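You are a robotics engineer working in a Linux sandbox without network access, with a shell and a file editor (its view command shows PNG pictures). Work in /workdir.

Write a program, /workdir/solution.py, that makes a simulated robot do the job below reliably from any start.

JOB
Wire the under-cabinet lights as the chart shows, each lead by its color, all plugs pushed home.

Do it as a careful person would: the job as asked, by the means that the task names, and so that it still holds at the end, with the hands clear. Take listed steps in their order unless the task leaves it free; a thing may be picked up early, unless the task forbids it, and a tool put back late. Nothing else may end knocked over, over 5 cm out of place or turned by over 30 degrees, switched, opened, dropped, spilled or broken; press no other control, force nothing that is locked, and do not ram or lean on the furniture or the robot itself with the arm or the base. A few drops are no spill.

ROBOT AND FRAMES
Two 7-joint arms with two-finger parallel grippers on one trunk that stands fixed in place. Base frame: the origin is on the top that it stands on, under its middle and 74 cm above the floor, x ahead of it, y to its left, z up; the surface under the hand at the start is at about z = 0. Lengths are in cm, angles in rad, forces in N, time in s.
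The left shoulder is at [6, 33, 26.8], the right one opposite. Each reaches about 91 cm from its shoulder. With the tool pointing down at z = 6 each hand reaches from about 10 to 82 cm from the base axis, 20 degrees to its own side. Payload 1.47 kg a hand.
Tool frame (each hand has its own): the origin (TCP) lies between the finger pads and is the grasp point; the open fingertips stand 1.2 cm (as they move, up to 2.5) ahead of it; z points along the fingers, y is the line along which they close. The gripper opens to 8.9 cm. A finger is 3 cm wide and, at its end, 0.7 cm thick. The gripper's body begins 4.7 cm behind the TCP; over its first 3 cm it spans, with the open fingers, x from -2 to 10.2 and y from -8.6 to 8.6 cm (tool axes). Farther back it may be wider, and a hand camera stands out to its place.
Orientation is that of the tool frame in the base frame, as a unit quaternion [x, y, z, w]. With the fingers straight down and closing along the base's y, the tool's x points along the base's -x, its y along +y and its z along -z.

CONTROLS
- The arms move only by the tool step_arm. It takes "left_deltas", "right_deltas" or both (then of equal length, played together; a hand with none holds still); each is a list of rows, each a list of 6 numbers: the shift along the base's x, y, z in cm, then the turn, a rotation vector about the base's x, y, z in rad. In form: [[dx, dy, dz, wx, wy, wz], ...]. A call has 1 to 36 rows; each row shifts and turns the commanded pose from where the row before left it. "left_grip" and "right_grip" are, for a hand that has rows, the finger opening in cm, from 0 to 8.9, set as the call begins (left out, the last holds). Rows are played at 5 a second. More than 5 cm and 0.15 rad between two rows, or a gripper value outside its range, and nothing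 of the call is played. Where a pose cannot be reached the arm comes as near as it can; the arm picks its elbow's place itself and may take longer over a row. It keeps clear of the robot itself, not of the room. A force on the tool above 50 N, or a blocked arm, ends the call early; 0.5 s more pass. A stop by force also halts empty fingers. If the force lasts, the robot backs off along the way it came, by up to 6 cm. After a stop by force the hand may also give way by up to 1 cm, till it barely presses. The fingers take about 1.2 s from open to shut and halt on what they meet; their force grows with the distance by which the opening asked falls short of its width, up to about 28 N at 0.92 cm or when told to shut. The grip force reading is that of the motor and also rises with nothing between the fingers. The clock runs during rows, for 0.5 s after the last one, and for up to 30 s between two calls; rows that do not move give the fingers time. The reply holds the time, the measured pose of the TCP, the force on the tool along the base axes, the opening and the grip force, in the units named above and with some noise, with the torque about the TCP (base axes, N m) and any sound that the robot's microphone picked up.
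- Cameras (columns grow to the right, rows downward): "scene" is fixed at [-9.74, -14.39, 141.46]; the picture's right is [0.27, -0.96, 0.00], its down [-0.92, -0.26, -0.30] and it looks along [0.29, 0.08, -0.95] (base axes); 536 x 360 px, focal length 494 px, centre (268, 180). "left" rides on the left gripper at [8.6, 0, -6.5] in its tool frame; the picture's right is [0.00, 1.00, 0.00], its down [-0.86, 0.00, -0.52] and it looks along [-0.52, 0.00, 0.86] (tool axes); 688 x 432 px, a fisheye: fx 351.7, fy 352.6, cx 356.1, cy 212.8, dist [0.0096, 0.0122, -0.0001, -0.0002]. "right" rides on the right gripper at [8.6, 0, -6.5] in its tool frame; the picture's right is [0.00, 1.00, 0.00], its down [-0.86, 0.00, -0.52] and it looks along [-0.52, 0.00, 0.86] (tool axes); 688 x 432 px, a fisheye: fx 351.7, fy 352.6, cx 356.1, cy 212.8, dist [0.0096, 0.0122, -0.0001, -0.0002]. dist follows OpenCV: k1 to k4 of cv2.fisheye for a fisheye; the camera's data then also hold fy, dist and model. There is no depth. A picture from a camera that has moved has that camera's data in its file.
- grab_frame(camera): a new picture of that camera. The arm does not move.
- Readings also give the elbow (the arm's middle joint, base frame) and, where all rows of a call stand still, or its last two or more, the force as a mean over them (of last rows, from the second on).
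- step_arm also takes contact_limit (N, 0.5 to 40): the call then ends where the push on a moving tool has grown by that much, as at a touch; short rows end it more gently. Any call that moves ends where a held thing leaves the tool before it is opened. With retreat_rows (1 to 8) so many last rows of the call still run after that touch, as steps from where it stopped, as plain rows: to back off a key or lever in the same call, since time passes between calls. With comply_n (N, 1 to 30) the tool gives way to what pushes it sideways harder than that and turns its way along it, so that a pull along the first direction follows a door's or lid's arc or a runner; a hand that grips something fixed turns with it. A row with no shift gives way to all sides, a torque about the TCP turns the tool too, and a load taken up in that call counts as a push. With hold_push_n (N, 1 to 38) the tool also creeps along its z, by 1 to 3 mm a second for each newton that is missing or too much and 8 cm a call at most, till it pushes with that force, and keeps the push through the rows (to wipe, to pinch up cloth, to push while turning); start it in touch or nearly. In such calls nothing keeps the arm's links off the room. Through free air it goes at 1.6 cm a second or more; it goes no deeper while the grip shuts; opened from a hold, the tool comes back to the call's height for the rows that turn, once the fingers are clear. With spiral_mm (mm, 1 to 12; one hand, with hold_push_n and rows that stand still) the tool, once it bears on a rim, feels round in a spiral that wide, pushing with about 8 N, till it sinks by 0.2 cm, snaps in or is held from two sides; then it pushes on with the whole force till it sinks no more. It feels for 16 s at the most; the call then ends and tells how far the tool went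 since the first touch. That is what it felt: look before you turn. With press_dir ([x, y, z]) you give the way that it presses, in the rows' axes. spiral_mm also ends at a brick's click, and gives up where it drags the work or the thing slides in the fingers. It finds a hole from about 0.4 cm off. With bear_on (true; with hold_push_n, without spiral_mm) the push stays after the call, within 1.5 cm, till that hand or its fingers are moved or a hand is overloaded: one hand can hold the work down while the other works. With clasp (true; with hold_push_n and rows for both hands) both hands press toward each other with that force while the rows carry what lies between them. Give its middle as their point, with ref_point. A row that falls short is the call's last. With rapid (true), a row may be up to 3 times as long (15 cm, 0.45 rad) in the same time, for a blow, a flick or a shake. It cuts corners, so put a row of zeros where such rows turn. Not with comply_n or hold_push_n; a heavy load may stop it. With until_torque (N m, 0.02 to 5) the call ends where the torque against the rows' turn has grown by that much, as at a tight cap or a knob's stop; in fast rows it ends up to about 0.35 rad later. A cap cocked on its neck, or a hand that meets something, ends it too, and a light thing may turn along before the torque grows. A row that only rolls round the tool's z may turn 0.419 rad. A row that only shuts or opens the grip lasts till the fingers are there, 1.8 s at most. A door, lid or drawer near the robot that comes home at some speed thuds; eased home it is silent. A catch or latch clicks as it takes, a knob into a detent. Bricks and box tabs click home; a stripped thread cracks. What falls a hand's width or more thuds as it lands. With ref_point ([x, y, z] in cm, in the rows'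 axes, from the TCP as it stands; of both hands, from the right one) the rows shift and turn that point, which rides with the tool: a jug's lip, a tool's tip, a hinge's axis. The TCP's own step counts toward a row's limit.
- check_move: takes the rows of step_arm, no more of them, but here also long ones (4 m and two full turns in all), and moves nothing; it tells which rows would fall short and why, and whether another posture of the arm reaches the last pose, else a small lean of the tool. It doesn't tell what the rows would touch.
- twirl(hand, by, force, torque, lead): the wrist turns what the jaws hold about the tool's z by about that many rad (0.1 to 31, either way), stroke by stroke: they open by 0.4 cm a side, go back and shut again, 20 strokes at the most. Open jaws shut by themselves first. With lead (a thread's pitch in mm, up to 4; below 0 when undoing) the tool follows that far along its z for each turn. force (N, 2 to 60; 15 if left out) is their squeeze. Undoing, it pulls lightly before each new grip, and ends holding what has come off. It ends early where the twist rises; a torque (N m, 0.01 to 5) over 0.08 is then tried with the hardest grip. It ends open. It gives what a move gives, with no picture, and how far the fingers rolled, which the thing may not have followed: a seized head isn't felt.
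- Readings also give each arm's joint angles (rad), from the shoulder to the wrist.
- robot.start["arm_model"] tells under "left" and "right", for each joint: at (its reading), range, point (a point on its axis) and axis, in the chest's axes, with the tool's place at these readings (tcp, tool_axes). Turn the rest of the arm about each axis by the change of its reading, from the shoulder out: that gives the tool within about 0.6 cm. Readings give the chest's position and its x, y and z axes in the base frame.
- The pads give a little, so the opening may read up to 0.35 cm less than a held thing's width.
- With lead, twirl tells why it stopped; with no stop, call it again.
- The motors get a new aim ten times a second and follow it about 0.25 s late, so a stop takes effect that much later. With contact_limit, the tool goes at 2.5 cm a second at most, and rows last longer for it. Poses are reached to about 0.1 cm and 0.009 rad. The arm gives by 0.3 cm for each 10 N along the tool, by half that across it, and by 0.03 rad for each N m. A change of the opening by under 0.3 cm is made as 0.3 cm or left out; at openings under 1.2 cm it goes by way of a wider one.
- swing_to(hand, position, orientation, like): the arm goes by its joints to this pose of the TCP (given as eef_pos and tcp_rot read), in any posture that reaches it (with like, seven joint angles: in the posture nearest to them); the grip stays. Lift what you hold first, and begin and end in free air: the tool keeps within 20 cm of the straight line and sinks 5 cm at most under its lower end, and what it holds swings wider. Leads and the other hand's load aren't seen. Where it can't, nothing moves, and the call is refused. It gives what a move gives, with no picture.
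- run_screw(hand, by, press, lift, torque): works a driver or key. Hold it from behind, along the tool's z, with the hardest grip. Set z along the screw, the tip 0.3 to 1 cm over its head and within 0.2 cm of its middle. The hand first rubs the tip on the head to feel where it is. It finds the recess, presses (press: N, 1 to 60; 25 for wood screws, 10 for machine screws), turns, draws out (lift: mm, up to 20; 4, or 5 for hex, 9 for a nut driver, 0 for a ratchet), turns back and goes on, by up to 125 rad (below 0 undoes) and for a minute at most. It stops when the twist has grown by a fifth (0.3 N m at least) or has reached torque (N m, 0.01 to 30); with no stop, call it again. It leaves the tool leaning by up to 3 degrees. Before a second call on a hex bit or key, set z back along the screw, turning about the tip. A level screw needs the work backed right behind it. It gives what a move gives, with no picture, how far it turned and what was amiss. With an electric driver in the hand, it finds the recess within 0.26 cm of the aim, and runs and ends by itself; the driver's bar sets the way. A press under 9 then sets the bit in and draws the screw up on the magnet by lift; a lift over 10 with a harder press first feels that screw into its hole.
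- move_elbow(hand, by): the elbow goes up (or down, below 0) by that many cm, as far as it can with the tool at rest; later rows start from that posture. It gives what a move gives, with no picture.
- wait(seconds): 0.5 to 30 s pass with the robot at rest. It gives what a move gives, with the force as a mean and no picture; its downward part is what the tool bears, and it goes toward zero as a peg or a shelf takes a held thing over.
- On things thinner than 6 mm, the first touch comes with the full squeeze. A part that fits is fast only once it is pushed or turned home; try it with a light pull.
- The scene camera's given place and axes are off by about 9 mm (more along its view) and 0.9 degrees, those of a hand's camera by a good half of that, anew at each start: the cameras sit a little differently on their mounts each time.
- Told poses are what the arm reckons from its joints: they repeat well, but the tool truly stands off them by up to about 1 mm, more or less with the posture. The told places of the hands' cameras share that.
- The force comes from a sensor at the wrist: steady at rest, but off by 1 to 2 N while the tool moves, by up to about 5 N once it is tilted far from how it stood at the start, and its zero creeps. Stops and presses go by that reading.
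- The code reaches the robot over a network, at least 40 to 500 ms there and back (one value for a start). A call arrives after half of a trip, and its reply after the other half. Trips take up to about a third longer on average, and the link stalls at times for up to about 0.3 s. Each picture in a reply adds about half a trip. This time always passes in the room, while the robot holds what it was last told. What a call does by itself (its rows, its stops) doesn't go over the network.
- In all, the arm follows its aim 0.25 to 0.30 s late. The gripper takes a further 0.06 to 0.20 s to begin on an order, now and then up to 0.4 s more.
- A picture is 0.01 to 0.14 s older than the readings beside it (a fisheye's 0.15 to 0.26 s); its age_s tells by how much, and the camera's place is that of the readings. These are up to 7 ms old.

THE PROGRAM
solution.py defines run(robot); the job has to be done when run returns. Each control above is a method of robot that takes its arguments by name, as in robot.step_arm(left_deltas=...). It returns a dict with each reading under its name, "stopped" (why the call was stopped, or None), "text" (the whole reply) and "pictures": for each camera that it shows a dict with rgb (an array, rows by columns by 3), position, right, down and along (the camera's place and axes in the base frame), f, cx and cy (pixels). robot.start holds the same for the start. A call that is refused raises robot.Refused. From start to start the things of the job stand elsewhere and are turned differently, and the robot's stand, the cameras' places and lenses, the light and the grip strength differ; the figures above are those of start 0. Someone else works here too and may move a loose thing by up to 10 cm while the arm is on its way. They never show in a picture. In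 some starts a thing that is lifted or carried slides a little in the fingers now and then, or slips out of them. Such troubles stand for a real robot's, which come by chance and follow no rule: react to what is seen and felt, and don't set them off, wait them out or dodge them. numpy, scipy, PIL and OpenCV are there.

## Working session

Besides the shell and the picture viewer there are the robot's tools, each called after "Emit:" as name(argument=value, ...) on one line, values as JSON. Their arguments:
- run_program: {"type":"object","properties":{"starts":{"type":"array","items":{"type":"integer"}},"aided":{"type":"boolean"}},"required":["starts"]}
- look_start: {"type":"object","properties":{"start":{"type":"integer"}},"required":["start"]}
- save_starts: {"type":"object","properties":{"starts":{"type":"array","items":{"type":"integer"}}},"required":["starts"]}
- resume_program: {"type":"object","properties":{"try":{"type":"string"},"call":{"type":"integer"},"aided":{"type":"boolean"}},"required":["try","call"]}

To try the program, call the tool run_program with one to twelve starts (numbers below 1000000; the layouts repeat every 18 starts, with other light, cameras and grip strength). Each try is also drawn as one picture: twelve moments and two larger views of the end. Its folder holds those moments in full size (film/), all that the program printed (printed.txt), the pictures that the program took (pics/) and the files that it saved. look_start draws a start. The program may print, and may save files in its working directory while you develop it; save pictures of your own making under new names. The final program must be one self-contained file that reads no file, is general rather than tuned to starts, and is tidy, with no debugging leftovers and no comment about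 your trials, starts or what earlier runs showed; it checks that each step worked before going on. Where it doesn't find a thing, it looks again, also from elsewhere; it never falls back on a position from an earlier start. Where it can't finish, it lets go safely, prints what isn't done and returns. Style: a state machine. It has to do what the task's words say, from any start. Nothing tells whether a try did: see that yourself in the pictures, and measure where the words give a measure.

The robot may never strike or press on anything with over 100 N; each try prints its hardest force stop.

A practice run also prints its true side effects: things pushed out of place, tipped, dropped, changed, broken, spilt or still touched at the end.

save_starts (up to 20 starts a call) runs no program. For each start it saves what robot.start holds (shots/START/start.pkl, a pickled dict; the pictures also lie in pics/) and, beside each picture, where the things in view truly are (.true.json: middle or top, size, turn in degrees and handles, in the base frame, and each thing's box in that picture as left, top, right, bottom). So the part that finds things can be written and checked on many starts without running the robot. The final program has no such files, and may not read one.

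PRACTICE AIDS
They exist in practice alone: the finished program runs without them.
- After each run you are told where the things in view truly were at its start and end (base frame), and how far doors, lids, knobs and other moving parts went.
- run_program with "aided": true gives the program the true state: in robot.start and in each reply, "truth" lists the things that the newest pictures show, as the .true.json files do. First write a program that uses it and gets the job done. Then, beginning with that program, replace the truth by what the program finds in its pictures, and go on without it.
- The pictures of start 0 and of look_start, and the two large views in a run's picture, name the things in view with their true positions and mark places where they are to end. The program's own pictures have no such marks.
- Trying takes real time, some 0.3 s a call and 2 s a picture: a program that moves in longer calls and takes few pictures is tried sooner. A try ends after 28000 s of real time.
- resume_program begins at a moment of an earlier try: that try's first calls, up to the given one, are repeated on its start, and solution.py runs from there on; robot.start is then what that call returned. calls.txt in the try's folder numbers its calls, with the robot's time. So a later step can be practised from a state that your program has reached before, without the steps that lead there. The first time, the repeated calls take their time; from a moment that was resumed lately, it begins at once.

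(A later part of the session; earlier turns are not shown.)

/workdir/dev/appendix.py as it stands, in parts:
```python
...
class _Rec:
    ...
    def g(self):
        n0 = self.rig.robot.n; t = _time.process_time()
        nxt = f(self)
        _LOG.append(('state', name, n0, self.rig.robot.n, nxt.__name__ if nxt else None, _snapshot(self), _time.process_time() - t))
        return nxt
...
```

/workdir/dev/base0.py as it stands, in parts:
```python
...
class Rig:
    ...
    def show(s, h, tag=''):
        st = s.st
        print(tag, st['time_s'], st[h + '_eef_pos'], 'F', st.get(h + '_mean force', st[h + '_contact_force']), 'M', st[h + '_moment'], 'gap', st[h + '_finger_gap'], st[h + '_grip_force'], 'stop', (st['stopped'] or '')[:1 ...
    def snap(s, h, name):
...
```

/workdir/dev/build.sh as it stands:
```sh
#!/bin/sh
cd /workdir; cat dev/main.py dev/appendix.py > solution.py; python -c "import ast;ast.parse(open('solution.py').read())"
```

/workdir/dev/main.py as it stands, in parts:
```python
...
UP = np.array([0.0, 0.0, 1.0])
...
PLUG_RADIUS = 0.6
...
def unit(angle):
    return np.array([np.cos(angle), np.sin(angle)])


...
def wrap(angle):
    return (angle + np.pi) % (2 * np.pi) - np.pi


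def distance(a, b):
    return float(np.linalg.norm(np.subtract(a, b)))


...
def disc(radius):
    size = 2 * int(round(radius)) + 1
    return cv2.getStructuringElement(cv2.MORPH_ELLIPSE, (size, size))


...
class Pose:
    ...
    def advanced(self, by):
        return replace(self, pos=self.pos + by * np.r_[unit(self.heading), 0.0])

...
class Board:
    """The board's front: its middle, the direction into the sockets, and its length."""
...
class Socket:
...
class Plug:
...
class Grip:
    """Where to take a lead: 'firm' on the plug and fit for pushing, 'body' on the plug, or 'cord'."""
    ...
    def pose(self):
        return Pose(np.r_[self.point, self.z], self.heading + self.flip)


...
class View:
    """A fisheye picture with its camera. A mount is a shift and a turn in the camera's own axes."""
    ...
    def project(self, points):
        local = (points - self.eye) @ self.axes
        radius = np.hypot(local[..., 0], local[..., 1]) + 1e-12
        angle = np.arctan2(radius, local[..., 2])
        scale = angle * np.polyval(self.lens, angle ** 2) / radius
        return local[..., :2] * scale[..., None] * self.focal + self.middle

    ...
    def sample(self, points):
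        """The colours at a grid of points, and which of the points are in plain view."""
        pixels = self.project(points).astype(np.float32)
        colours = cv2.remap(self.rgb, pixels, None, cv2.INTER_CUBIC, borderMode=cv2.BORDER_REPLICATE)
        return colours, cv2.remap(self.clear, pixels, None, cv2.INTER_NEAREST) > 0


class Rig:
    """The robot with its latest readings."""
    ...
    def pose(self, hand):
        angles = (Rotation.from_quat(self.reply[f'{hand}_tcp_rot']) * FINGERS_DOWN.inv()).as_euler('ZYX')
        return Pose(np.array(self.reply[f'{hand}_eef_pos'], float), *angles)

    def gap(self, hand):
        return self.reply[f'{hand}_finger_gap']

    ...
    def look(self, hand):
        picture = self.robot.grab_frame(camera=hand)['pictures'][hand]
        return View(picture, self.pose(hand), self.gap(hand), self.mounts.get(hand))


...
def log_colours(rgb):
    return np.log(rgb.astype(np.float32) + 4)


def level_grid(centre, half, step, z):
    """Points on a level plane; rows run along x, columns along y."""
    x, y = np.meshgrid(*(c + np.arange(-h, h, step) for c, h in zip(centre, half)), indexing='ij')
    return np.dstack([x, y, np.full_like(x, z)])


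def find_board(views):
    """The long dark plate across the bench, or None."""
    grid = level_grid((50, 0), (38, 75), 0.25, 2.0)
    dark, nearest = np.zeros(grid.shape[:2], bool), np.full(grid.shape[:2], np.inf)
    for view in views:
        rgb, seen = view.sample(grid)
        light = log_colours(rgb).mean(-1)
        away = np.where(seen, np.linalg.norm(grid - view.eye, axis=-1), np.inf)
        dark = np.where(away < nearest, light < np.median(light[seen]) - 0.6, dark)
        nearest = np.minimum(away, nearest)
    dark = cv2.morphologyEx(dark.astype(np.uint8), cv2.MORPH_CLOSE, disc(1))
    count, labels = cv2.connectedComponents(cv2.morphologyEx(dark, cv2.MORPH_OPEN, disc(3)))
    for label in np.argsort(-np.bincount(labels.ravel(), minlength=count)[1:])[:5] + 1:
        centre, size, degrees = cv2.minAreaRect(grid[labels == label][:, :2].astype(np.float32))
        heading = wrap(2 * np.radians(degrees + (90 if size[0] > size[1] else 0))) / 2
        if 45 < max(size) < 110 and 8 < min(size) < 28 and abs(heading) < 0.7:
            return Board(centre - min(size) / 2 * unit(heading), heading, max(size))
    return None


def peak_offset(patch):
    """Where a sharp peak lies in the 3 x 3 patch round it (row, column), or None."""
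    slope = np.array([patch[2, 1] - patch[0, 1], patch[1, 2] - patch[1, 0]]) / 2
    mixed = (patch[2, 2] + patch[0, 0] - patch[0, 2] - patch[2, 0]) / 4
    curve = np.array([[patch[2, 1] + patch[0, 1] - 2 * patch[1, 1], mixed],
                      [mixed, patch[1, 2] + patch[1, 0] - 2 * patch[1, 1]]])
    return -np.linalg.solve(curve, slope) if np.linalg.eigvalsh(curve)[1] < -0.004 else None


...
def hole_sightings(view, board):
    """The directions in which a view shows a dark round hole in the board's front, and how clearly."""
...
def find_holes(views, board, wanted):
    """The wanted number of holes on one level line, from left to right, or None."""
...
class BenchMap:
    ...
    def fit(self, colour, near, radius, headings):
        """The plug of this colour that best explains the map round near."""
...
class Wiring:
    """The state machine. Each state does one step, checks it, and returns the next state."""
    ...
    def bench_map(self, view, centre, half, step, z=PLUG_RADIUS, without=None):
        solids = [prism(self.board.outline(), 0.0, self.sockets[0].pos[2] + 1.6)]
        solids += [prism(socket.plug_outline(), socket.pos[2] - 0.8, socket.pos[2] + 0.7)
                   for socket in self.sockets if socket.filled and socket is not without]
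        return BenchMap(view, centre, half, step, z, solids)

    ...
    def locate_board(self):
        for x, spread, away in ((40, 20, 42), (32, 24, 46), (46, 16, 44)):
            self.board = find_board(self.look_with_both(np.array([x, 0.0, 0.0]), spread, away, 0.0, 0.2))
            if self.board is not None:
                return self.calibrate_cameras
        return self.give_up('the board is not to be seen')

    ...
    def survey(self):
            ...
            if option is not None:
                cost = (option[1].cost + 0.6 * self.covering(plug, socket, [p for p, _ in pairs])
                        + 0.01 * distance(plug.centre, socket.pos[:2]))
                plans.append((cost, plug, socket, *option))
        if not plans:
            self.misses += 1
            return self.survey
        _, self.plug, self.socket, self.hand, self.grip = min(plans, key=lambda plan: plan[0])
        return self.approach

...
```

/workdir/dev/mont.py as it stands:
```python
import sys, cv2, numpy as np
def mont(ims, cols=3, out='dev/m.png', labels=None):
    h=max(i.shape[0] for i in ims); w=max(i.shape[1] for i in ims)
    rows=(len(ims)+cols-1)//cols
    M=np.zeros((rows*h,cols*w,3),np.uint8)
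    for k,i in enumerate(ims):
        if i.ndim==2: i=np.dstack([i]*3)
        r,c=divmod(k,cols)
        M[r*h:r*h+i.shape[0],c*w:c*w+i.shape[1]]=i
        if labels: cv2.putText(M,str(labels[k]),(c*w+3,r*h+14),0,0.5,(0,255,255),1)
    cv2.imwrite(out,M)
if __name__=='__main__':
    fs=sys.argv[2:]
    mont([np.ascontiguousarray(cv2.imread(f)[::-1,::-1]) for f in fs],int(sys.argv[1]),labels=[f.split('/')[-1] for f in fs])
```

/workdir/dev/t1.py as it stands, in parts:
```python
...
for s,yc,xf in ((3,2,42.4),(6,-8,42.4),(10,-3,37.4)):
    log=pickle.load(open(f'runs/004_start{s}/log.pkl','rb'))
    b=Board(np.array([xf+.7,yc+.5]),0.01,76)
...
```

```bash
cd /workdir; cat > dev/rp.py <<'E'
"""offline helpers: load a run, rebuild views and the Wiring object at any state"""
import sys,pickle,glob,os,time; sys.path.insert(0,'/workdir/dev')
import numpy as np, cv2
from main import *
import main
from mont import mont
np.set_printoptions(precision=2, suppress=True, linewidth=220)
class Run:
    def __init__(s,d):
        s.d=d if os.path.isdir(d) else glob.glob(f'/workdir/runs/{d}*')[0]
        s.log=pickle.load(open(s.d+'/log.pkl','rb'))
        s.calls={e[1]:e for e in s.log if e[0]=='call'}; s.states=[e for e in s.log if e[0]=='state']
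        s.mounts=s.states[-1][5]['mounts']
        s.files=sorted((f for f in glob.glob(s.d+'/pics/*.png') if not os.path.basename(f).startswith('000')),key=lambda f:int(os.path.basename(f).split('_')[0]))
        s.frames=[n for n,e in s.calls.items() if e[2]=='grab_frame']
        s.files=s.files[-len(s.frames):]
    def reading(s,n):
        while n not in s.calls or 'left_eef_pos' not in s.calls[n][4]: n-=1
        return s.calls[n][4]
    def reply(s,n):
        e=s.calls[n]; r=dict(e[4])
        if e[2]=='grab_frame':
            h=e[3]['camera']; r['pictures']={h:dict(r['pictures'][h],rgb=cv2.imread(s.files[s.frames.index(n)])[:,:,::-1])}
        return r
    def view(s,n,cal=True):
        h=s.calls[n][3]['camera']; rig=Rig.__new__(Rig); rig.reply=s.reading(n)
        v=View(s.reply(n)['pictures'][h],rig.pose(h),rig.gap(h),s.mounts.get(h) if cal else None); v.hand=h; v.n=n; v.truth=s.calls[n][4].get('truth'); v.tool=rig.pose(h)
        return v
    def views(s,i,cal=True):
        e=s.states[i]; return [s.view(n,cal) for n in s.frames if e[2]<n<=e[3]]
    def idx(s,name): return [i for i,e in enumerate(s.states) if e[1]==name]
    def wiring(s,i):
        "the object as it was after state i"
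        d=s.states[i][5]; w=Wiring.__new__(Wiring); w.__dict__.update(d)
        w.board=Board(**d['board']); w.sockets=[Socket(**k) for k in d['sockets']]
        if d['socket']: w.socket=[k for k in w.sockets if np.allclose(k.pos,d['socket']['pos'])][0]
        if d['grip']: w.grip=Grip(**d['grip'])
        if d['plug']: w.plug=Plug(**d['plug'],map=None)
        w.rig=Rig.__new__(Rig); w.rig.reply=s.reading(s.states[i][3]); w.rig.mounts=s.mounts
        return w
    def trace(s,a=0,b=None,calls=False):
        for i,e in list(enumerate(s.states))[a:b]:
            d=e[5]; g=d['grip']; x=''
            if e[1] in('survey','approach') and e[4] in('approach','grasp'): x=f"{d['hand']} {d['plug']['colour']} {d['plug']['centre']} h{d['plug']['heading']:.2f} sc{d['plug']['score']:.2f} ->y{d['socket']['pos'][1]:.1f} {g['kind']} {g['along']:.1f} z{g['z']:.2f} c{g['cost']:.2f}"
            print(i,e[1],f'[{e[2]}-{e[3]}]',e[4],x)
            if calls:
                for n in range(e[2]+1,e[3]+1):
                    if n in s.calls and s.calls[n][2]!='grab_frame':
                        c=s.calls[n]; r=c[4]; h=d['hand'] or 'left'
                        print('     ',n,r['time_s'],r[h+'_eef_pos'],'gap',r[h+'_finger_gap'],'F',r[h+'_contact_force'],(r['stopped'] or '')[:60],r.get('heard') or '')
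def bgr(v): return np.ascontiguousarray(v.rgb[:,:,::-1])
E
python - <<'E'
import sys; sys.path.insert(0,'dev')
from rp import *
r=Run('009_start3'); r.trace(); print(r.states[3][5]['board'],r.mounts,r.states[3][5]['colours'])
V=r.views(4); w=r.wiring(3)
ims=[]
for v in V[:8]:
    im=bgr(v); im[v.clear==0]=im[v.clear==0]//2+np.array([60,0,0],np.uint8)
    d,sc=hole_sightings(v,w.board)
    for a,b in zip(d,sc):
        p=v.project(v.eye+a); cv2.circle(im,tuple(p.astype(int)),9,(0,0,255),1); cv2.putText(im,f'{b:.2f}',tuple(p.astype(int)+[-10,22]),0,.4,(0,255,0),1)
    ims.append(im); print(v.eye,v.tool.heading)
mont([ims[i] for i in (0,2,3,5)],2)
E
```

```text
0 get_ready [0-4] locate_board 
1 locate_board [4-7] calibrate_cameras 
2 calibrate_cameras [7-35] study_chart 
3 study_chart [35-37] locate_sockets 
4 locate_sockets [37-85] finish 
5 finish [85-86] None 
{'middle': array([42.68, 12.47]), 'heading': np.float64(0.019228399657994943), 'length': 57.604732513427734} {'left': array([ 0.17,  0.1 , -0.13, -0.01,  0.  ,  0.  ]), 'right': array([-0.63,  0.23, -0.07, -0.01, -0.01,  0.01])} ['yellow', 'black', 'black', 'yellow', 'blue', 'red', 'red', 'blue', 'green', 'green']
[27.53 14.21 13.46] -3.122557356053709
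[27.3  20.14 13.37] -3.0243153156069655
[27.49 26.06 13.38] -2.921032831194071
[28.93 29.41 13.41] -2.6252940535749927
[27.63  9.84 13.51] -3.124222541092457
[27.83  2.3  13.38] -3.1143396830986556
[27.89 -5.12 13.39] -3.127258859233157
[ 28.05 -12.67  13.34] -3.124696948167463
```

View /workdir/dev/m.png

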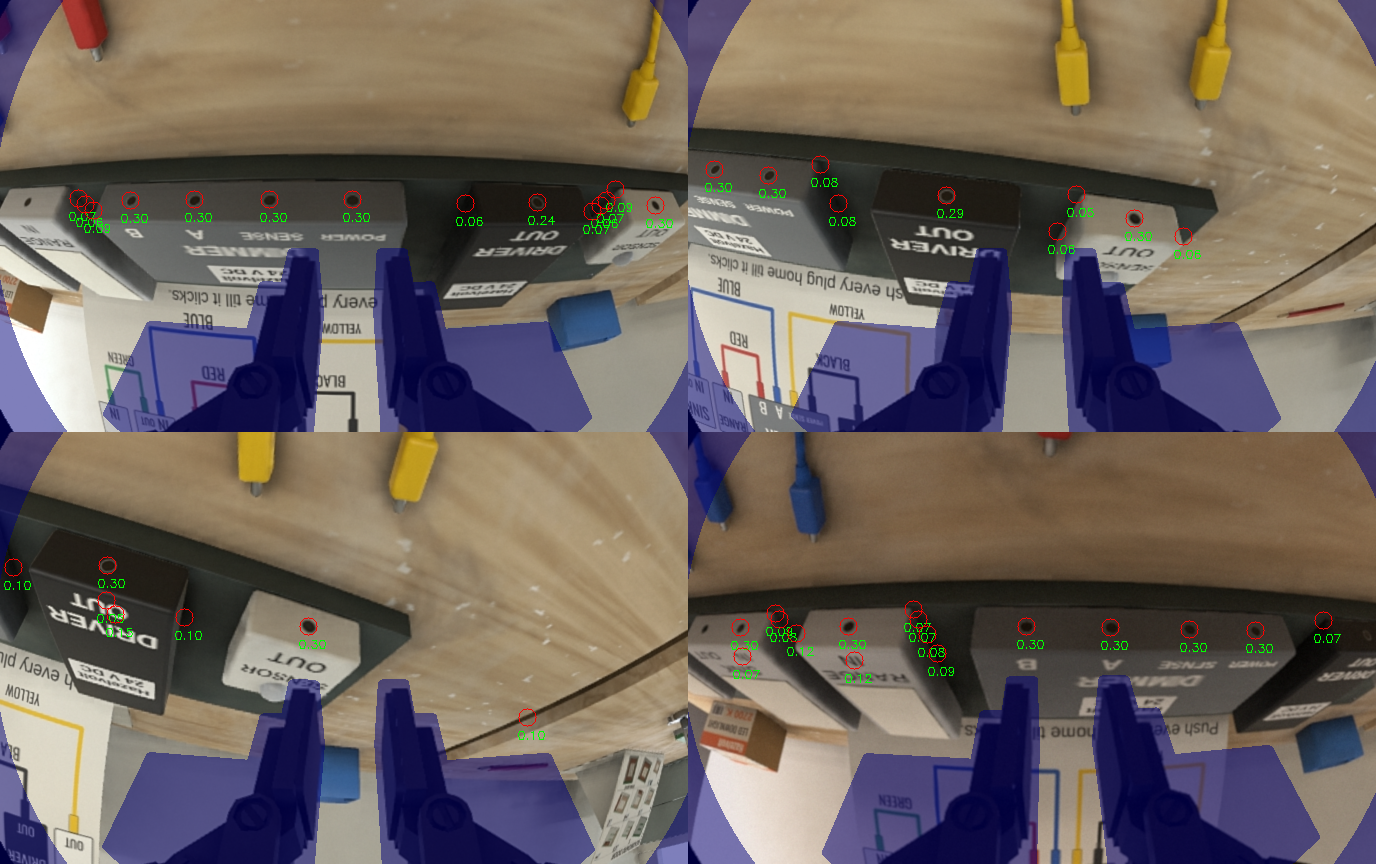

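```bash
cd /workdir; python - <<'E'
import sys; sys.path.insert(0,'dev')
from rp import *
ims=[]
for d in ('009_start3','009_start0'):
    r=Run(d); V=r.views(1,False); print(r.states[1][5]['board'])
    grid = level_grid((50, 0), (38, 75), 0.25, 2.0)
    for v in V:
        rgb,seen=v.sample(grid); im=rgb[:,:,::-1].copy(); im[~seen]=(90,0,0)
        l=log_colours(rgb).mean(-1); dk=(l<np.median(l[seen])-.6)&seen
        ims+= [im[::-1,::-1].copy(), dk[::-1,::-1].astype(np.uint8)*255]
mont(ims,2)
E
```

```text
{'middle': array([42.68, 12.47]), 'heading': np.float64(0.019228399657994943), 'length': 57.604732513427734}
{'middle': array([42.52, -1.41]), 'heading': np.float64(0.03417472548579226), 'length': 63.79606246948242}
```

View /workdir/dev/m.png

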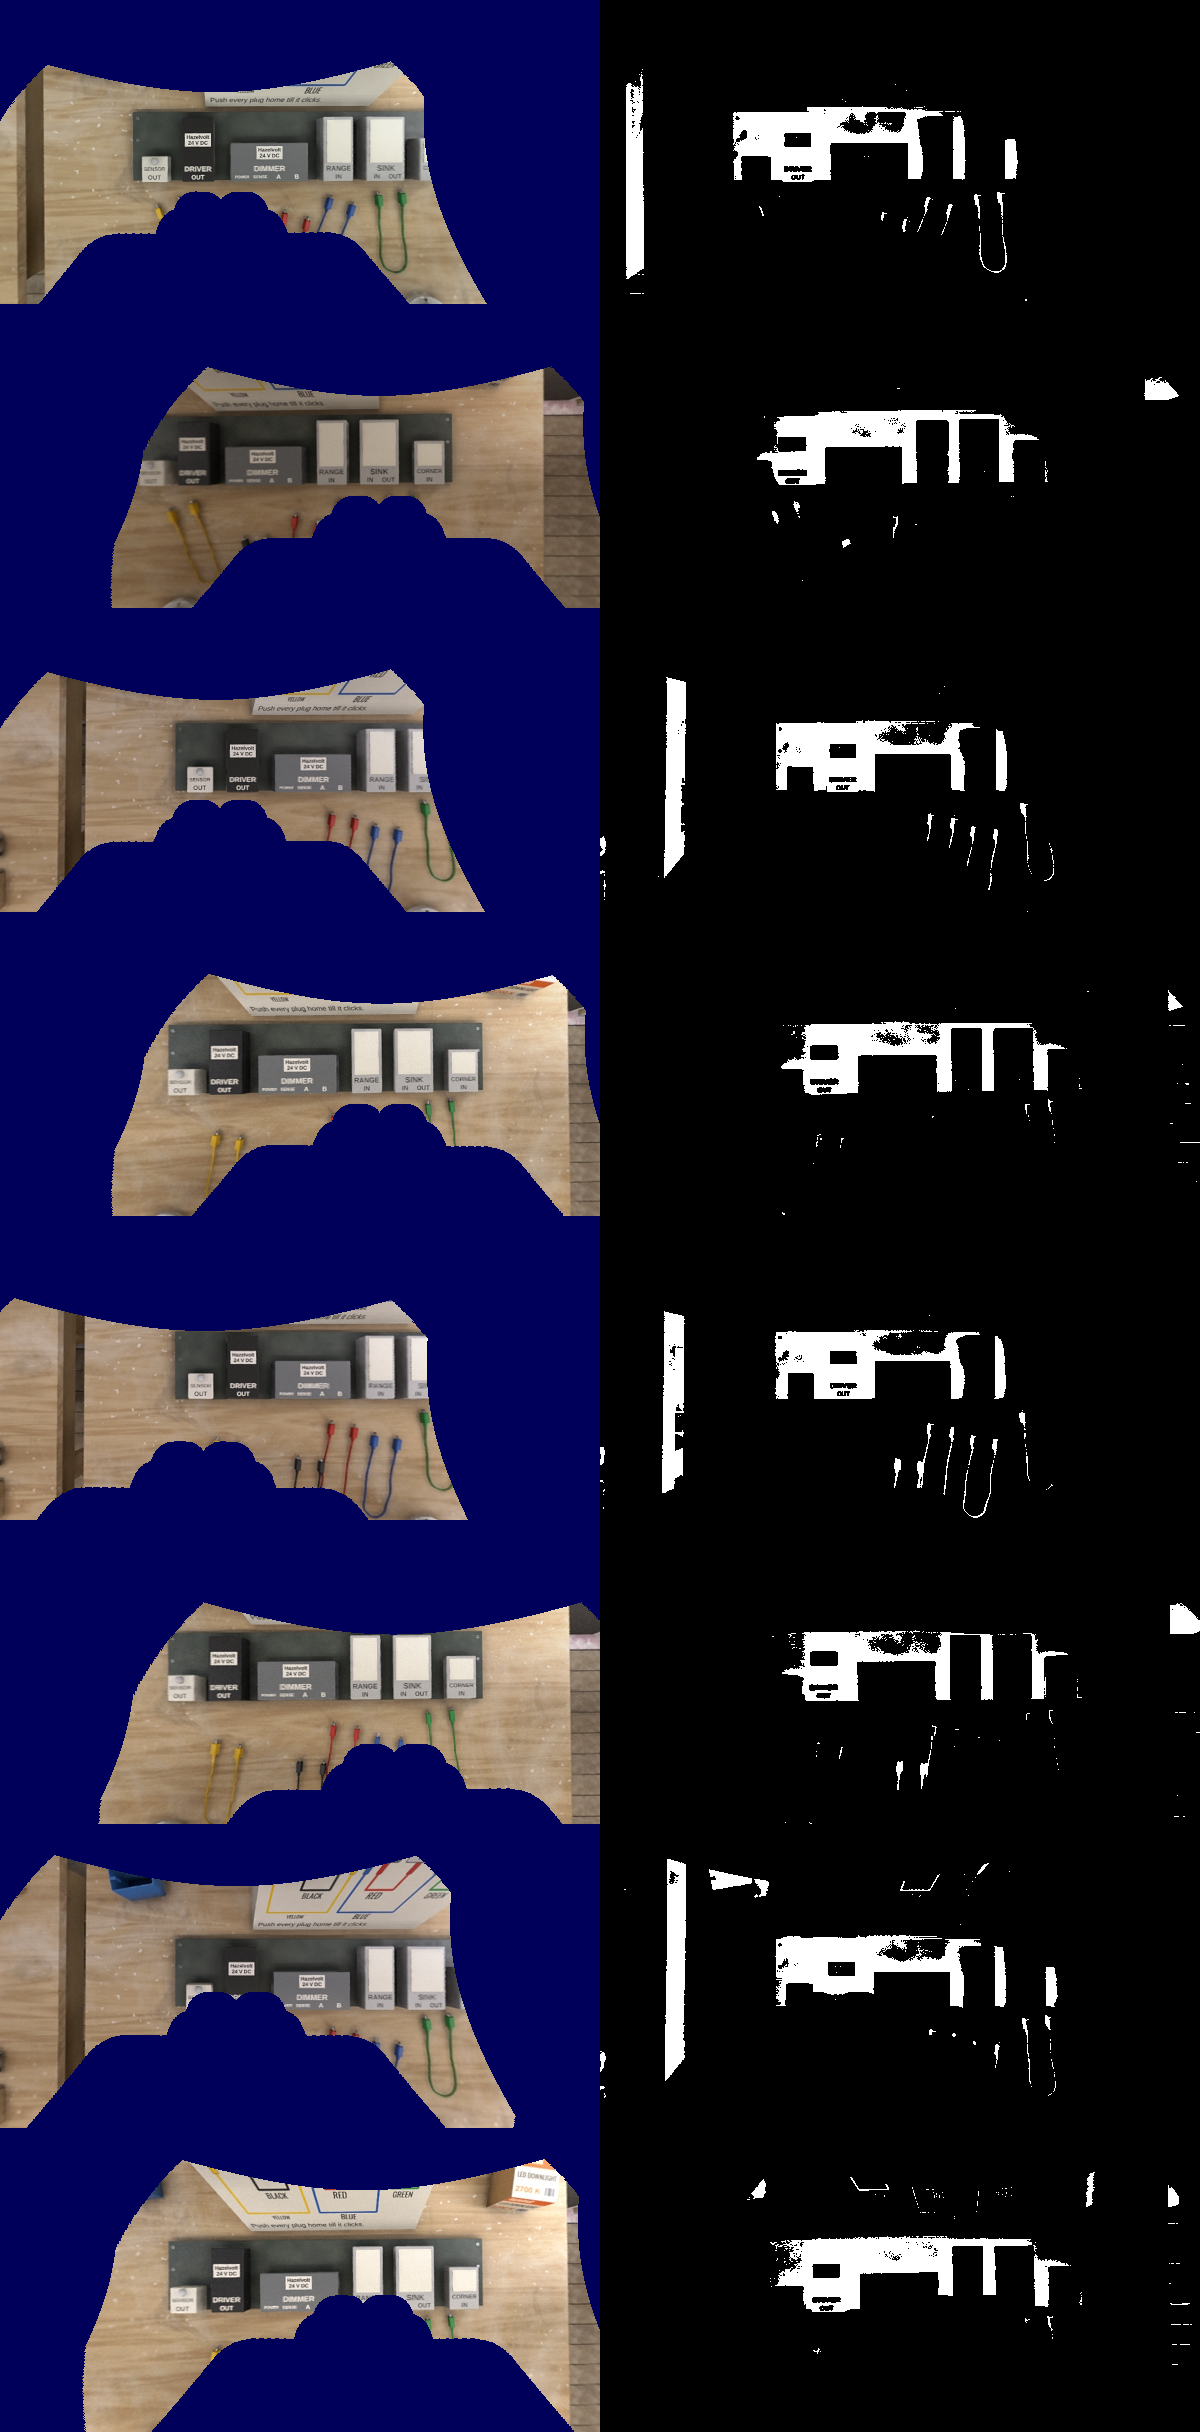

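```bash
cd /workdir; python - <<'E'
src=open('dev/main.py').read()
a=src.index("def find_board(views):"); b=src.index("def peak_offset")
src=src[:a]+'''def find_board(views):
    """The long grey and green plate that lies across the wooden bench, or None."""
    grid = level_grid((45, 0), (25, 75), 0.25, 2.0)
    plate, nearest = np.zeros(grid.shape[:2], bool), np.full(grid.shape[:2], np.inf)
    for view in views:
        rgb, seen = view.sample(grid)
        colours = cv2.GaussianBlur(log_colours(rgb), (0, 0), 1.0)
        warmth = colours[..., 0] - colours[..., 2]
        away = np.where(seen, np.linalg.norm(grid - view.eye, axis=-1), np.inf)
        plate = np.where(away < nearest, warmth < np.percentile(warmth[seen], 70) - 0.22, plate)
        nearest = np.minimum(away, nearest)
    plate = cv2.morphologyEx(plate.astype(np.uint8), cv2.MORPH_CLOSE, disc(2))
    count, labels = cv2.connectedComponents(cv2.morphologyEx(plate, cv2.MORPH_OPEN, disc(10)))
    for label in np.argsort(-np.bincount(labels.ravel(), minlength=count)[1:])[:3] + 1:
        centre, size, degrees = cv2.minAreaRect(grid[labels == label][:, :2].astype(np.float32))
        heading = wrap(2 * np.radians(degrees + (90 if size[0] > size[1] else 0))) / 2
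        if 50 < max(size) < 110 and 8 < min(size) < 36 and abs(heading) < 0.7:
            return Board(centre - min(size) / 2 * unit(heading), heading, max(size))
    return None


'''+src[b:]
src=src.replace("((40, 20, 42), (32, 24, 46), (46, 16, 44))","((31, 22, 46), (38, 18, 44), (25, 26, 48))")
open('dev/main.py','w').write(src)
E
python - <<'E'
import sys; sys.path.insert(0,'dev')
from rp import *
for d in ('009_start3','009_start0'):
    r=Run(d); V=r.views(1,False)
    for i in range(0,len(V),2): print(find_board(V[i:i+2]))
    grid = level_grid((45, 0), (25, 75), 0.25, 2.0)
    for v in V[:2]:
        rgb,seen=v.sample(grid); c=log_colours(rgb); wm=c[...,0]-c[...,2]; wm-=np.percentile(wm[seen],70)
        yc=2 if '3' in d[-1] else -9.5
        inb=seen&(grid[...,0]>44)&(grid[...,0]<57)&(abs(grid[...,1]-yc)<36); inw=seen&(grid[...,0]<41)&(abs(grid[...,1])<55)
        print(np.percentile(wm[inb],[1,10,50,90,99]),np.percentile(wm[inw],[3,10,50,90,99]))
    V=r.views(4); w=r.wiring(3)
    for n in (8,9,10): print(find_holes(V[:8],w.board,n) is not None,end=' ')
    print(r.mounts)
E
dev/build.sh
```

```text
Board(middle=array([42.73,  1.7 ]), heading=np.float64(0.007220091349976032), length=79.56832885742188)
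[-0.4  -0.38 -0.34 -0.29 -0.27] [-0.29 -0.07 -0.    0.07  0.56]
[-0.4  -0.37 -0.31 -0.26 -0.19] [-0.07 -0.03  0.05  0.14  0.84]
False True False {'left': array([ 0.17,  0.1 , -0.13, -0.01,  0.  ,  0.  ]), 'right': array([-0.63,  0.23, -0.07, -0.01, -0.01,  0.01])}
Board(middle=array([42.07, -7.33]), heading=np.float64(0.008333139241777143), length=76.614013671875)
Board(middle=array([42.37, -7.36]), heading=np.float64(0.012986282957985429), length=76.67533874511719)
Board(middle=array([41.39, -7.35]), heading=np.float64(0.009615088242892478), length=76.61664581298828)
[-0.42 -0.4  -0.35 -0.31 -0.28] [-0.34 -0.08 -0.    0.06  0.52]
[-0.41 -0.37 -0.32 -0.26 -0.23] [-0.07 -0.04  0.04  0.11  0.69]
True False False {'left': array([-0.09, -0.04,  0.19,  0.01,  0.  , -0.  ]), 'right': array([ 0.38,  0.53,  0.48, -0.  ,  0.01,  0.01])}
```

```bash
cd /workdir; sed -i 's/np.percentile(warmth\[seen\], 70) - 0.22/np.percentile(warmth[seen], 70) - 0.18/' dev/main.py; dev/build.sh
```

```text
(no output)
```

Emit:
run_program(starts=[3,0], aided=true)

```text
start 3: the program ran to its end; ended at 2459 s after 1049 calls; force stops 0; side effects: none; picture: runs/010_start3/film.png
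truly, at the start (base frame, cm): yellow lead middle [24.3, 28.2, 0.3]; yellow plug middle [34.1, 34.9, 0.6], turned -70.0 degrees; yellow plug middle [36.1, 29.2, 0.6], turned -70.0 degrees; black lead middle [15.6, 9.7, 0.3]; black plug middle [26.5, 15.6, 0.6], turned -70.0 degrees; black plug middle [26.6, 10.0, 0.6], turned -70.0 degrees; red lead middle [20.5, 2.6, 0.4]; red plug middle [32.5, 2.9, 0.6], turned -97.0 degrees; red plug middle [30.7, -2.7, 0.6], turned -105.0 degrees; blue lead middle [24.5, -8.0, 0.3]; blue plug middle [36.2, -8.5, 0.6], turned -108.0 degrees; blue plug middle [34.4, -14.3, 0.6], turned -108.0 degrees; green lead middle [25.9, -25.4, 0.3]; green plug middle [36.9, -21.4, 0.6], turned -85.0 degrees; green plug middle [37.5, -27.4, 0.6], turned -85.0 degrees; wiring chart middle [70.9, 2.0, 13.3], turned -90.0 degrees
truly, at the end (base frame, cm): yellow lead middle [31.5, 22.4, 1.5]; yellow plug middle [41.1, 34.5, 3.2], turned -89.0 degrees; yellow plug middle [41.1, 10.1, 3.1], turned -91.0 degrees; black lead middle [31.1, 15.7, 1.4]; black plug middle [41.1, 24.5, 3.2], turned -89.0 degrees; black plug middle [41.1, 14.3, 3.1], turned -89.0 degrees; red lead middle [32.0, 1.9, 1.2]; red plug middle [41.1, 1.7, 3.1], turned -91.0 degrees; red plug middle [41.1, -7.9, 3.2], turned -93.0 degrees; blue lead middle [28.4, -7.4, 0.4]; blue plug middle [35.4, 0.0, 0.9], turned -137.0 degrees; blue plug middle [40.6, -8.8, 0.6], turned -39.0 degrees; green lead middle [29.9, -25.7, 1.7]; green plug middle [41.1, -21.1, 3.2], turned -90.0 degrees; green plug middle [41.1, -30.5, 3.3], turned -90.0 degrees
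Not done: blue in socket 5; the plugs that are left could not be found or taken.
..... SagcP SagcD SagcP SagcP SagcD SagcP SagcP SagcP SagcP SagcP SagcD SagcP SagcD Sa Sag Sag Sag Sag Sag Sag Sag Sag Sag Sag Sag Sag SagLD SagcD SagcD SagcD SagcD SagcD SagcPcPD SagcD SagcD SagcD SagcD SagcD SagcD SagcPcPD SagcPcD SagcPcD SagcD SagcD SagcP S I Sag Sag Sag Sag SagcPcD SagcPcPD SagcD SagcPcD SagcPcD SagcPcD SagcD SagcD SagcPcPD SagcPcPD S.

start 0: the program ran to its end; ended at 2505 s after 871 calls; force stops 0; side effects: none; picture: runs/010_start0/film.png
truly, at the start (base frame, cm): yellow lead middle [18.8, 20.0, 0.3]; yellow plug middle [30.6, 20.7, 0.6], turned -101.0 degrees; yellow plug middle [29.4, 14.8, 0.6], turned -101.0 degrees; black lead middle [14.0, -2.3, 0.3]; black plug middle [25.7, -0.5, 0.6], turned -96.0 degrees; black plug middle [25.1, -6.4, 0.6], turned -96.0 degrees; red lead middle [23.0, -10.3, 0.3]; red plug middle [34.7, -9.1, 0.6], turned -99.0 degrees; red plug middle [33.8, -15.0, 0.6], turned -99.0 degrees; blue lead middle [19.9, -21.6, 0.3]; blue plug middle [31.7, -20.3, 0.6], turned -98.0 degrees; blue plug middle [30.8, -26.2, 0.6], turned -98.0 degrees; green lead middle [26.6, -37.7, 0.3]; green plug middle [37.6, -33.5, 0.6], turned -84.0 degrees; green plug middle [38.3, -39.5, 0.6], turned -84.0 degrees; wiring chart middle [71.8, -9.5, 13.3], turned -90.0 degrees
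truly, at the end (base frame, cm): yellow lead middle [31.6, 12.1, 1.6]; yellow plug middle [41.1, 24.5, 3.2], turned -89.0 degrees; yellow plug middle [41.1, 0.0, 3.2], turned -88.0 degrees; black lead middle [29.9, 9.5, 1.8]; black plug middle [41.1, 14.5, 3.3], turned -90.0 degrees; black plug middle [41.1, 4.3, 3.3], turned -90.0 degrees; red lead middle [29.9, -13.5, 1.5]; red plug middle [41.1, -8.3, 3.2], turned -90.0 degrees; red plug middle [41.1, -18.0, 3.2], turned -90.0 degrees; blue lead middle [31.2, -15.4, 1.9]; blue plug middle [41.1, -4.1, 3.2], turned -90.0 degrees; blue plug middle [41.1, -26.9, 3.2], turned -91.0 degrees; green lead middle [29.9, -36.0, 1.7]; green plug middle [41.1, -31.1, 3.2], turned -90.0 degrees; green plug middle [41.1, -40.5, 3.2], turned -90.0 degrees
Not done: yellow in socket 4; the plugs that are left could not be found or taken.
..... SagcP SagcP SagcP SagcP SagcP SagcP SagcP SagcP SagcP SagcP S IR S IR S IR S IR S IR S IR S IR S IR S IR S IR S IR S IR S IR S IR S IR S IR S IR S IR S IR S IR S IR S IR S IR S IR S IR S IR S IR S IR S IR S IR S IR S IR S IR S IR S IR S IR S IR S IR S IR S IR S IR S IR S IR S IR S IR S IR S IR S IR S IR S IR S I S.
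```

```bash
cd /workdir; python - <<'E'
import sys; sys.path.insert(0,'dev')
from rp import *
r=Run('010_start3'); print([k['pos'] for k in r.states[4][5]['sockets']][::3], r.states[4][5]['board'])
print([ (e[1],round(e[6],1)) for e in r.states[:12]])
r.trace(5,15,True)
for i in r.idx('carry')[:22]:
    w=r.wiring(i); V=r.views(i)
    if not V: 
        print(i,'no view', [ (r.calls[n][4]['stopped'] or '')[:70] for n in range(r.states[i][2]+1,r.states[i][3]+1)]); continue
    v=V[0]; pose=v.tool; centre = pose.advanced(-w.grip.along).pos - (w.grip.z - PLUG_RADIUS) * UP
    b=w.bench_map(v,centre[:2],(7,7),.04,centre[2]); h=b.fit(w.plug.colour,centre[:2],1.5,[pose.heading])
    T=min((t for t in v.truth if t['name']==w.plug.colour+' plug'),key=lambda t:distance(t['centre'],centre))
    print(i,w.hand,w.plug.colour,w.grip.along,r.states[i][4],'fit',h.centre-centre[:2],round(h.score,2),'true',np.array(T['centre'])-centre,T['yaw'],T['tilt'])
E
```

```text
[array([42.36, 34.51,  3.31]), array([42.33, 10.17,  3.31]), array([42.3 , -7.93,  3.31]), array([ 42.27, -30.49,   3.31])] {'middle': array([42.31,  1.66]), 'heading': -0.0014132366866306256, 'length': 79.63783264160156}
[('get_ready', 0.0), ('locate_board', 0.1), ('calibrate_cameras', 1.2), ('study_chart', 0.1), ('locate_sockets', 0.8), ('survey', 1.3), ('approach', 0.3), ('grasp', 0.0), ('carry', 0.1), ('push_home', 0.0), ('survey', 1.2), ('approach', 0.2)]
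5 survey [53-56] approach right green [ 37.   -21.51] h0.09 sc1.27 ->y-21.1 firm -0.6 z2.70 c0.02
      54 100.5 [32.23, -15.24, 23.04] gap 2.24 F [-0.1, -0.2, -0.1]  
6 approach [56-58] grasp right green [ 37.   -21.51] h0.09 sc1.27 ->y-21.1 firm -0.6 z2.70 c0.02
      57 105.8 [33.36, -21.77, 10.08] gap 2.24 F [-0.1, 0.2, 0.2]  
7 grasp [58-61] carry 
      59 109.0 [36.3, -21.48, 6.46] gap 2.24 F [-0.1, -0.2, 0.1]  
      60 112.1 [36.28, -21.52, 2.67] gap 2.24 F [-0.1, -0.1, 0.0]  
      61 114.3 [36.29, -21.51, 2.68] gap 1.25 F [-0.1, -0.2, 0.5]  
8 carry [61-64] push_home 
      62 117.5 [36.32, -21.52, 8.06] gap 1.25 F [-0.4, -0.1, -0.1]  
      63 118.7 [36.42, -21.08, 8.0] gap 1.25 F [-0.1, -0.3, -0.1]  
9 push_home [64-70] survey 
      65 121.0 [36.84, -21.06, 5.36] gap 1.25 F [0.1, -0.1, -0.1]  
      66 122.8 [38.97, -21.05, 5.53] gap 1.25 F [-0.3, -0.1, -0.2]  
      67 124.1 [38.86, -21.08, 5.36] gap 1.25 F [0.1, -0.3, -0.3]  
      68 130.8 [40.62, -21.05, 5.31] gap 1.25 F [-2.9, -0.5, 0.3] stopped in row 4 (right hand): it sank and bears again, or i snap
      69 133.2 [40.62, -21.05, 5.31] gap 2.24 F [-0.1, 0.1, 0.2]  
      70 135.0 [40.62, -21.06, 11.06] gap 2.24 F [-0.2, 0.2, 0.1]  
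10 survey [70-73] approach right green [ 37.5  -27.59] h0.06 sc1.26 ->y-30.5 firm -0.6 z2.70 c0.02
      71 138.6 [32.17, -15.35, 22.95] gap 2.24 F [-0.1, -0.1, 0.3]  
11 approach [73-75] grasp right green [ 37.5  -27.59] h0.06 sc1.26 ->y-30.5 firm -0.6 z2.70 c0.02
      74 143.8 [33.85, -27.77, 10.11] gap 2.24 F [0.0, 0.0, 0.1]  
12 grasp [75-78] carry 
      76 147.0 [36.86, -27.49, 6.47] gap 2.24 F [-0.1, -0.1, 0.2]  
      77 150.1 [36.9, -27.47, 2.66] gap 2.24 F [-0.2, 0.0, 0.2]  
      78 152.3 [36.9, -27.47, 2.66] gap 1.25 F [-0.4, 0.0, 0.1]  
13 carry [78-81] put_down 
      79 155.5 [36.92, -27.49, 8.03] gap 1.25 F [0.1, -0.2, -0.4]  
      80 157.7 [36.29, -30.46, 7.98] gap 1.25 F [-0.2, 0.1, -0.2]  
14 put_down [81-86] survey 
      82 159.6 [36.3, -30.5, 6.5] gap 1.25 F [0.1, 0.2, 0.0]  
      83 162.4 [31.84, -30.43, 6.49] gap 1.25 F [0.2, -0.1, 0.0]  
      84 165.5 [31.81, -30.41, 2.84] gap 1.25 F [0.0, -0.1, 0.1]  
      85 167.5 [31.81, -30.41, 2.84] gap 2.24 F [0.1, 0.1, 0.4]  
      86 169.7 [31.82, -30.41, 10.93] gap 2.24 F [0.0, 0.0, 0.0]  
8 right green -0.6 push_home fit [-0.28  0.  ] 1.11 true [ 0.08 -0.02  0.1 ] -90.0 90
13 right green -0.6 put_down fit [-0.32  0.  ] 1.07 true [ 0.01 -0.04  0.02] -90.0 90
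18 right blue -0.6 push_home fit [-0.24 -0.04] 1.16 true [ 0.04 -0.05  0.07] -91.0 90
23 left yellow -0.6 push_home fit [-0.08  0.08] 0.92 true [ 0.07  0.03 -0.05] -90.0 90
28 right green -0.6 put_down fit [-0.32  0.  ] 1.09 true [ 0.06 -0.01  0.09] -90.0 90
33 right green -0.6 push_home fit [-0.28  0.  ] 1.08 true [-0.01  0.03  0.  ] -90.0 90
38 left red -0.6 push_home fit [-0.12  0.12] 1.1 true [ 0.02  0.07 -0.01] -90.0 90
43 left black -0.6 push_home fit [-0.24  0.04] 1.09 true [-0.06  0.05  0.05] -90.0 90
48 left black -0.6 push_home fit [-0.04  0.08] 1.04 true [ 0.18 -0.03  0.  ] -90.0 93
53 left yellow -0.6 push_home fit [-0.04  0.08] 1.14 true [0.18 0.04 0.01] -90.0 90
58 right blue -0.6 put_down fit [-0.36  0.  ] 1.15 true [ 0.11 -0.05  0.13] -90.0 90
63 right red -0.6 push_home fit [-0.28 -0.04] 1.07 true [ 0.03 -0.01  0.1 ] -91.0 90
68 left blue -0.7 put_down fit [-0.36  0.08] 1.24 true [ 0.05 -0.05  0.2 ] -90.0 78
116 left blue -0.7 put_down fit [-0.48  0.04] 1.23 true [-0.04 -0.04  0.45] -90.0 66
121 left blue -0.6 put_down fit [-0.48  0.04] 1.21 true [-0.01  0.    0.39] -91.0 72
126 left blue -0.6 put_down fit [-0.48  0.04] 1.2 true [ 0.04 -0.02  0.33] -91.0 76
131 left blue -0.6 put_down fit [-0.4   0.04] 1.14 true [0.12 0.03 0.31] -90.0 83
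136 left blue -1.0 put_down fit [-0.4   0.04] 1.21 true [-0.01  0.    0.24] -90.0 79
141 left blue -0.6 push_home fit [-0.2   0.04] 1.21 true [0.2  0.03 0.27] -90.0 75
143 left blue -0.6 push_home fit [-0.28  0.08] 1.2 true [ 0.14 -0.01  0.29] -90.0 77
149 left blue -0.6 put_down fit [-0.56  0.08] 1.15 true [0.12 0.   0.54] -91.0 79
154 left blue -1.4 put_down fit [-0.32  0.04] 1.23 true [0.06 0.02 0.3 ] -91.0 77
```

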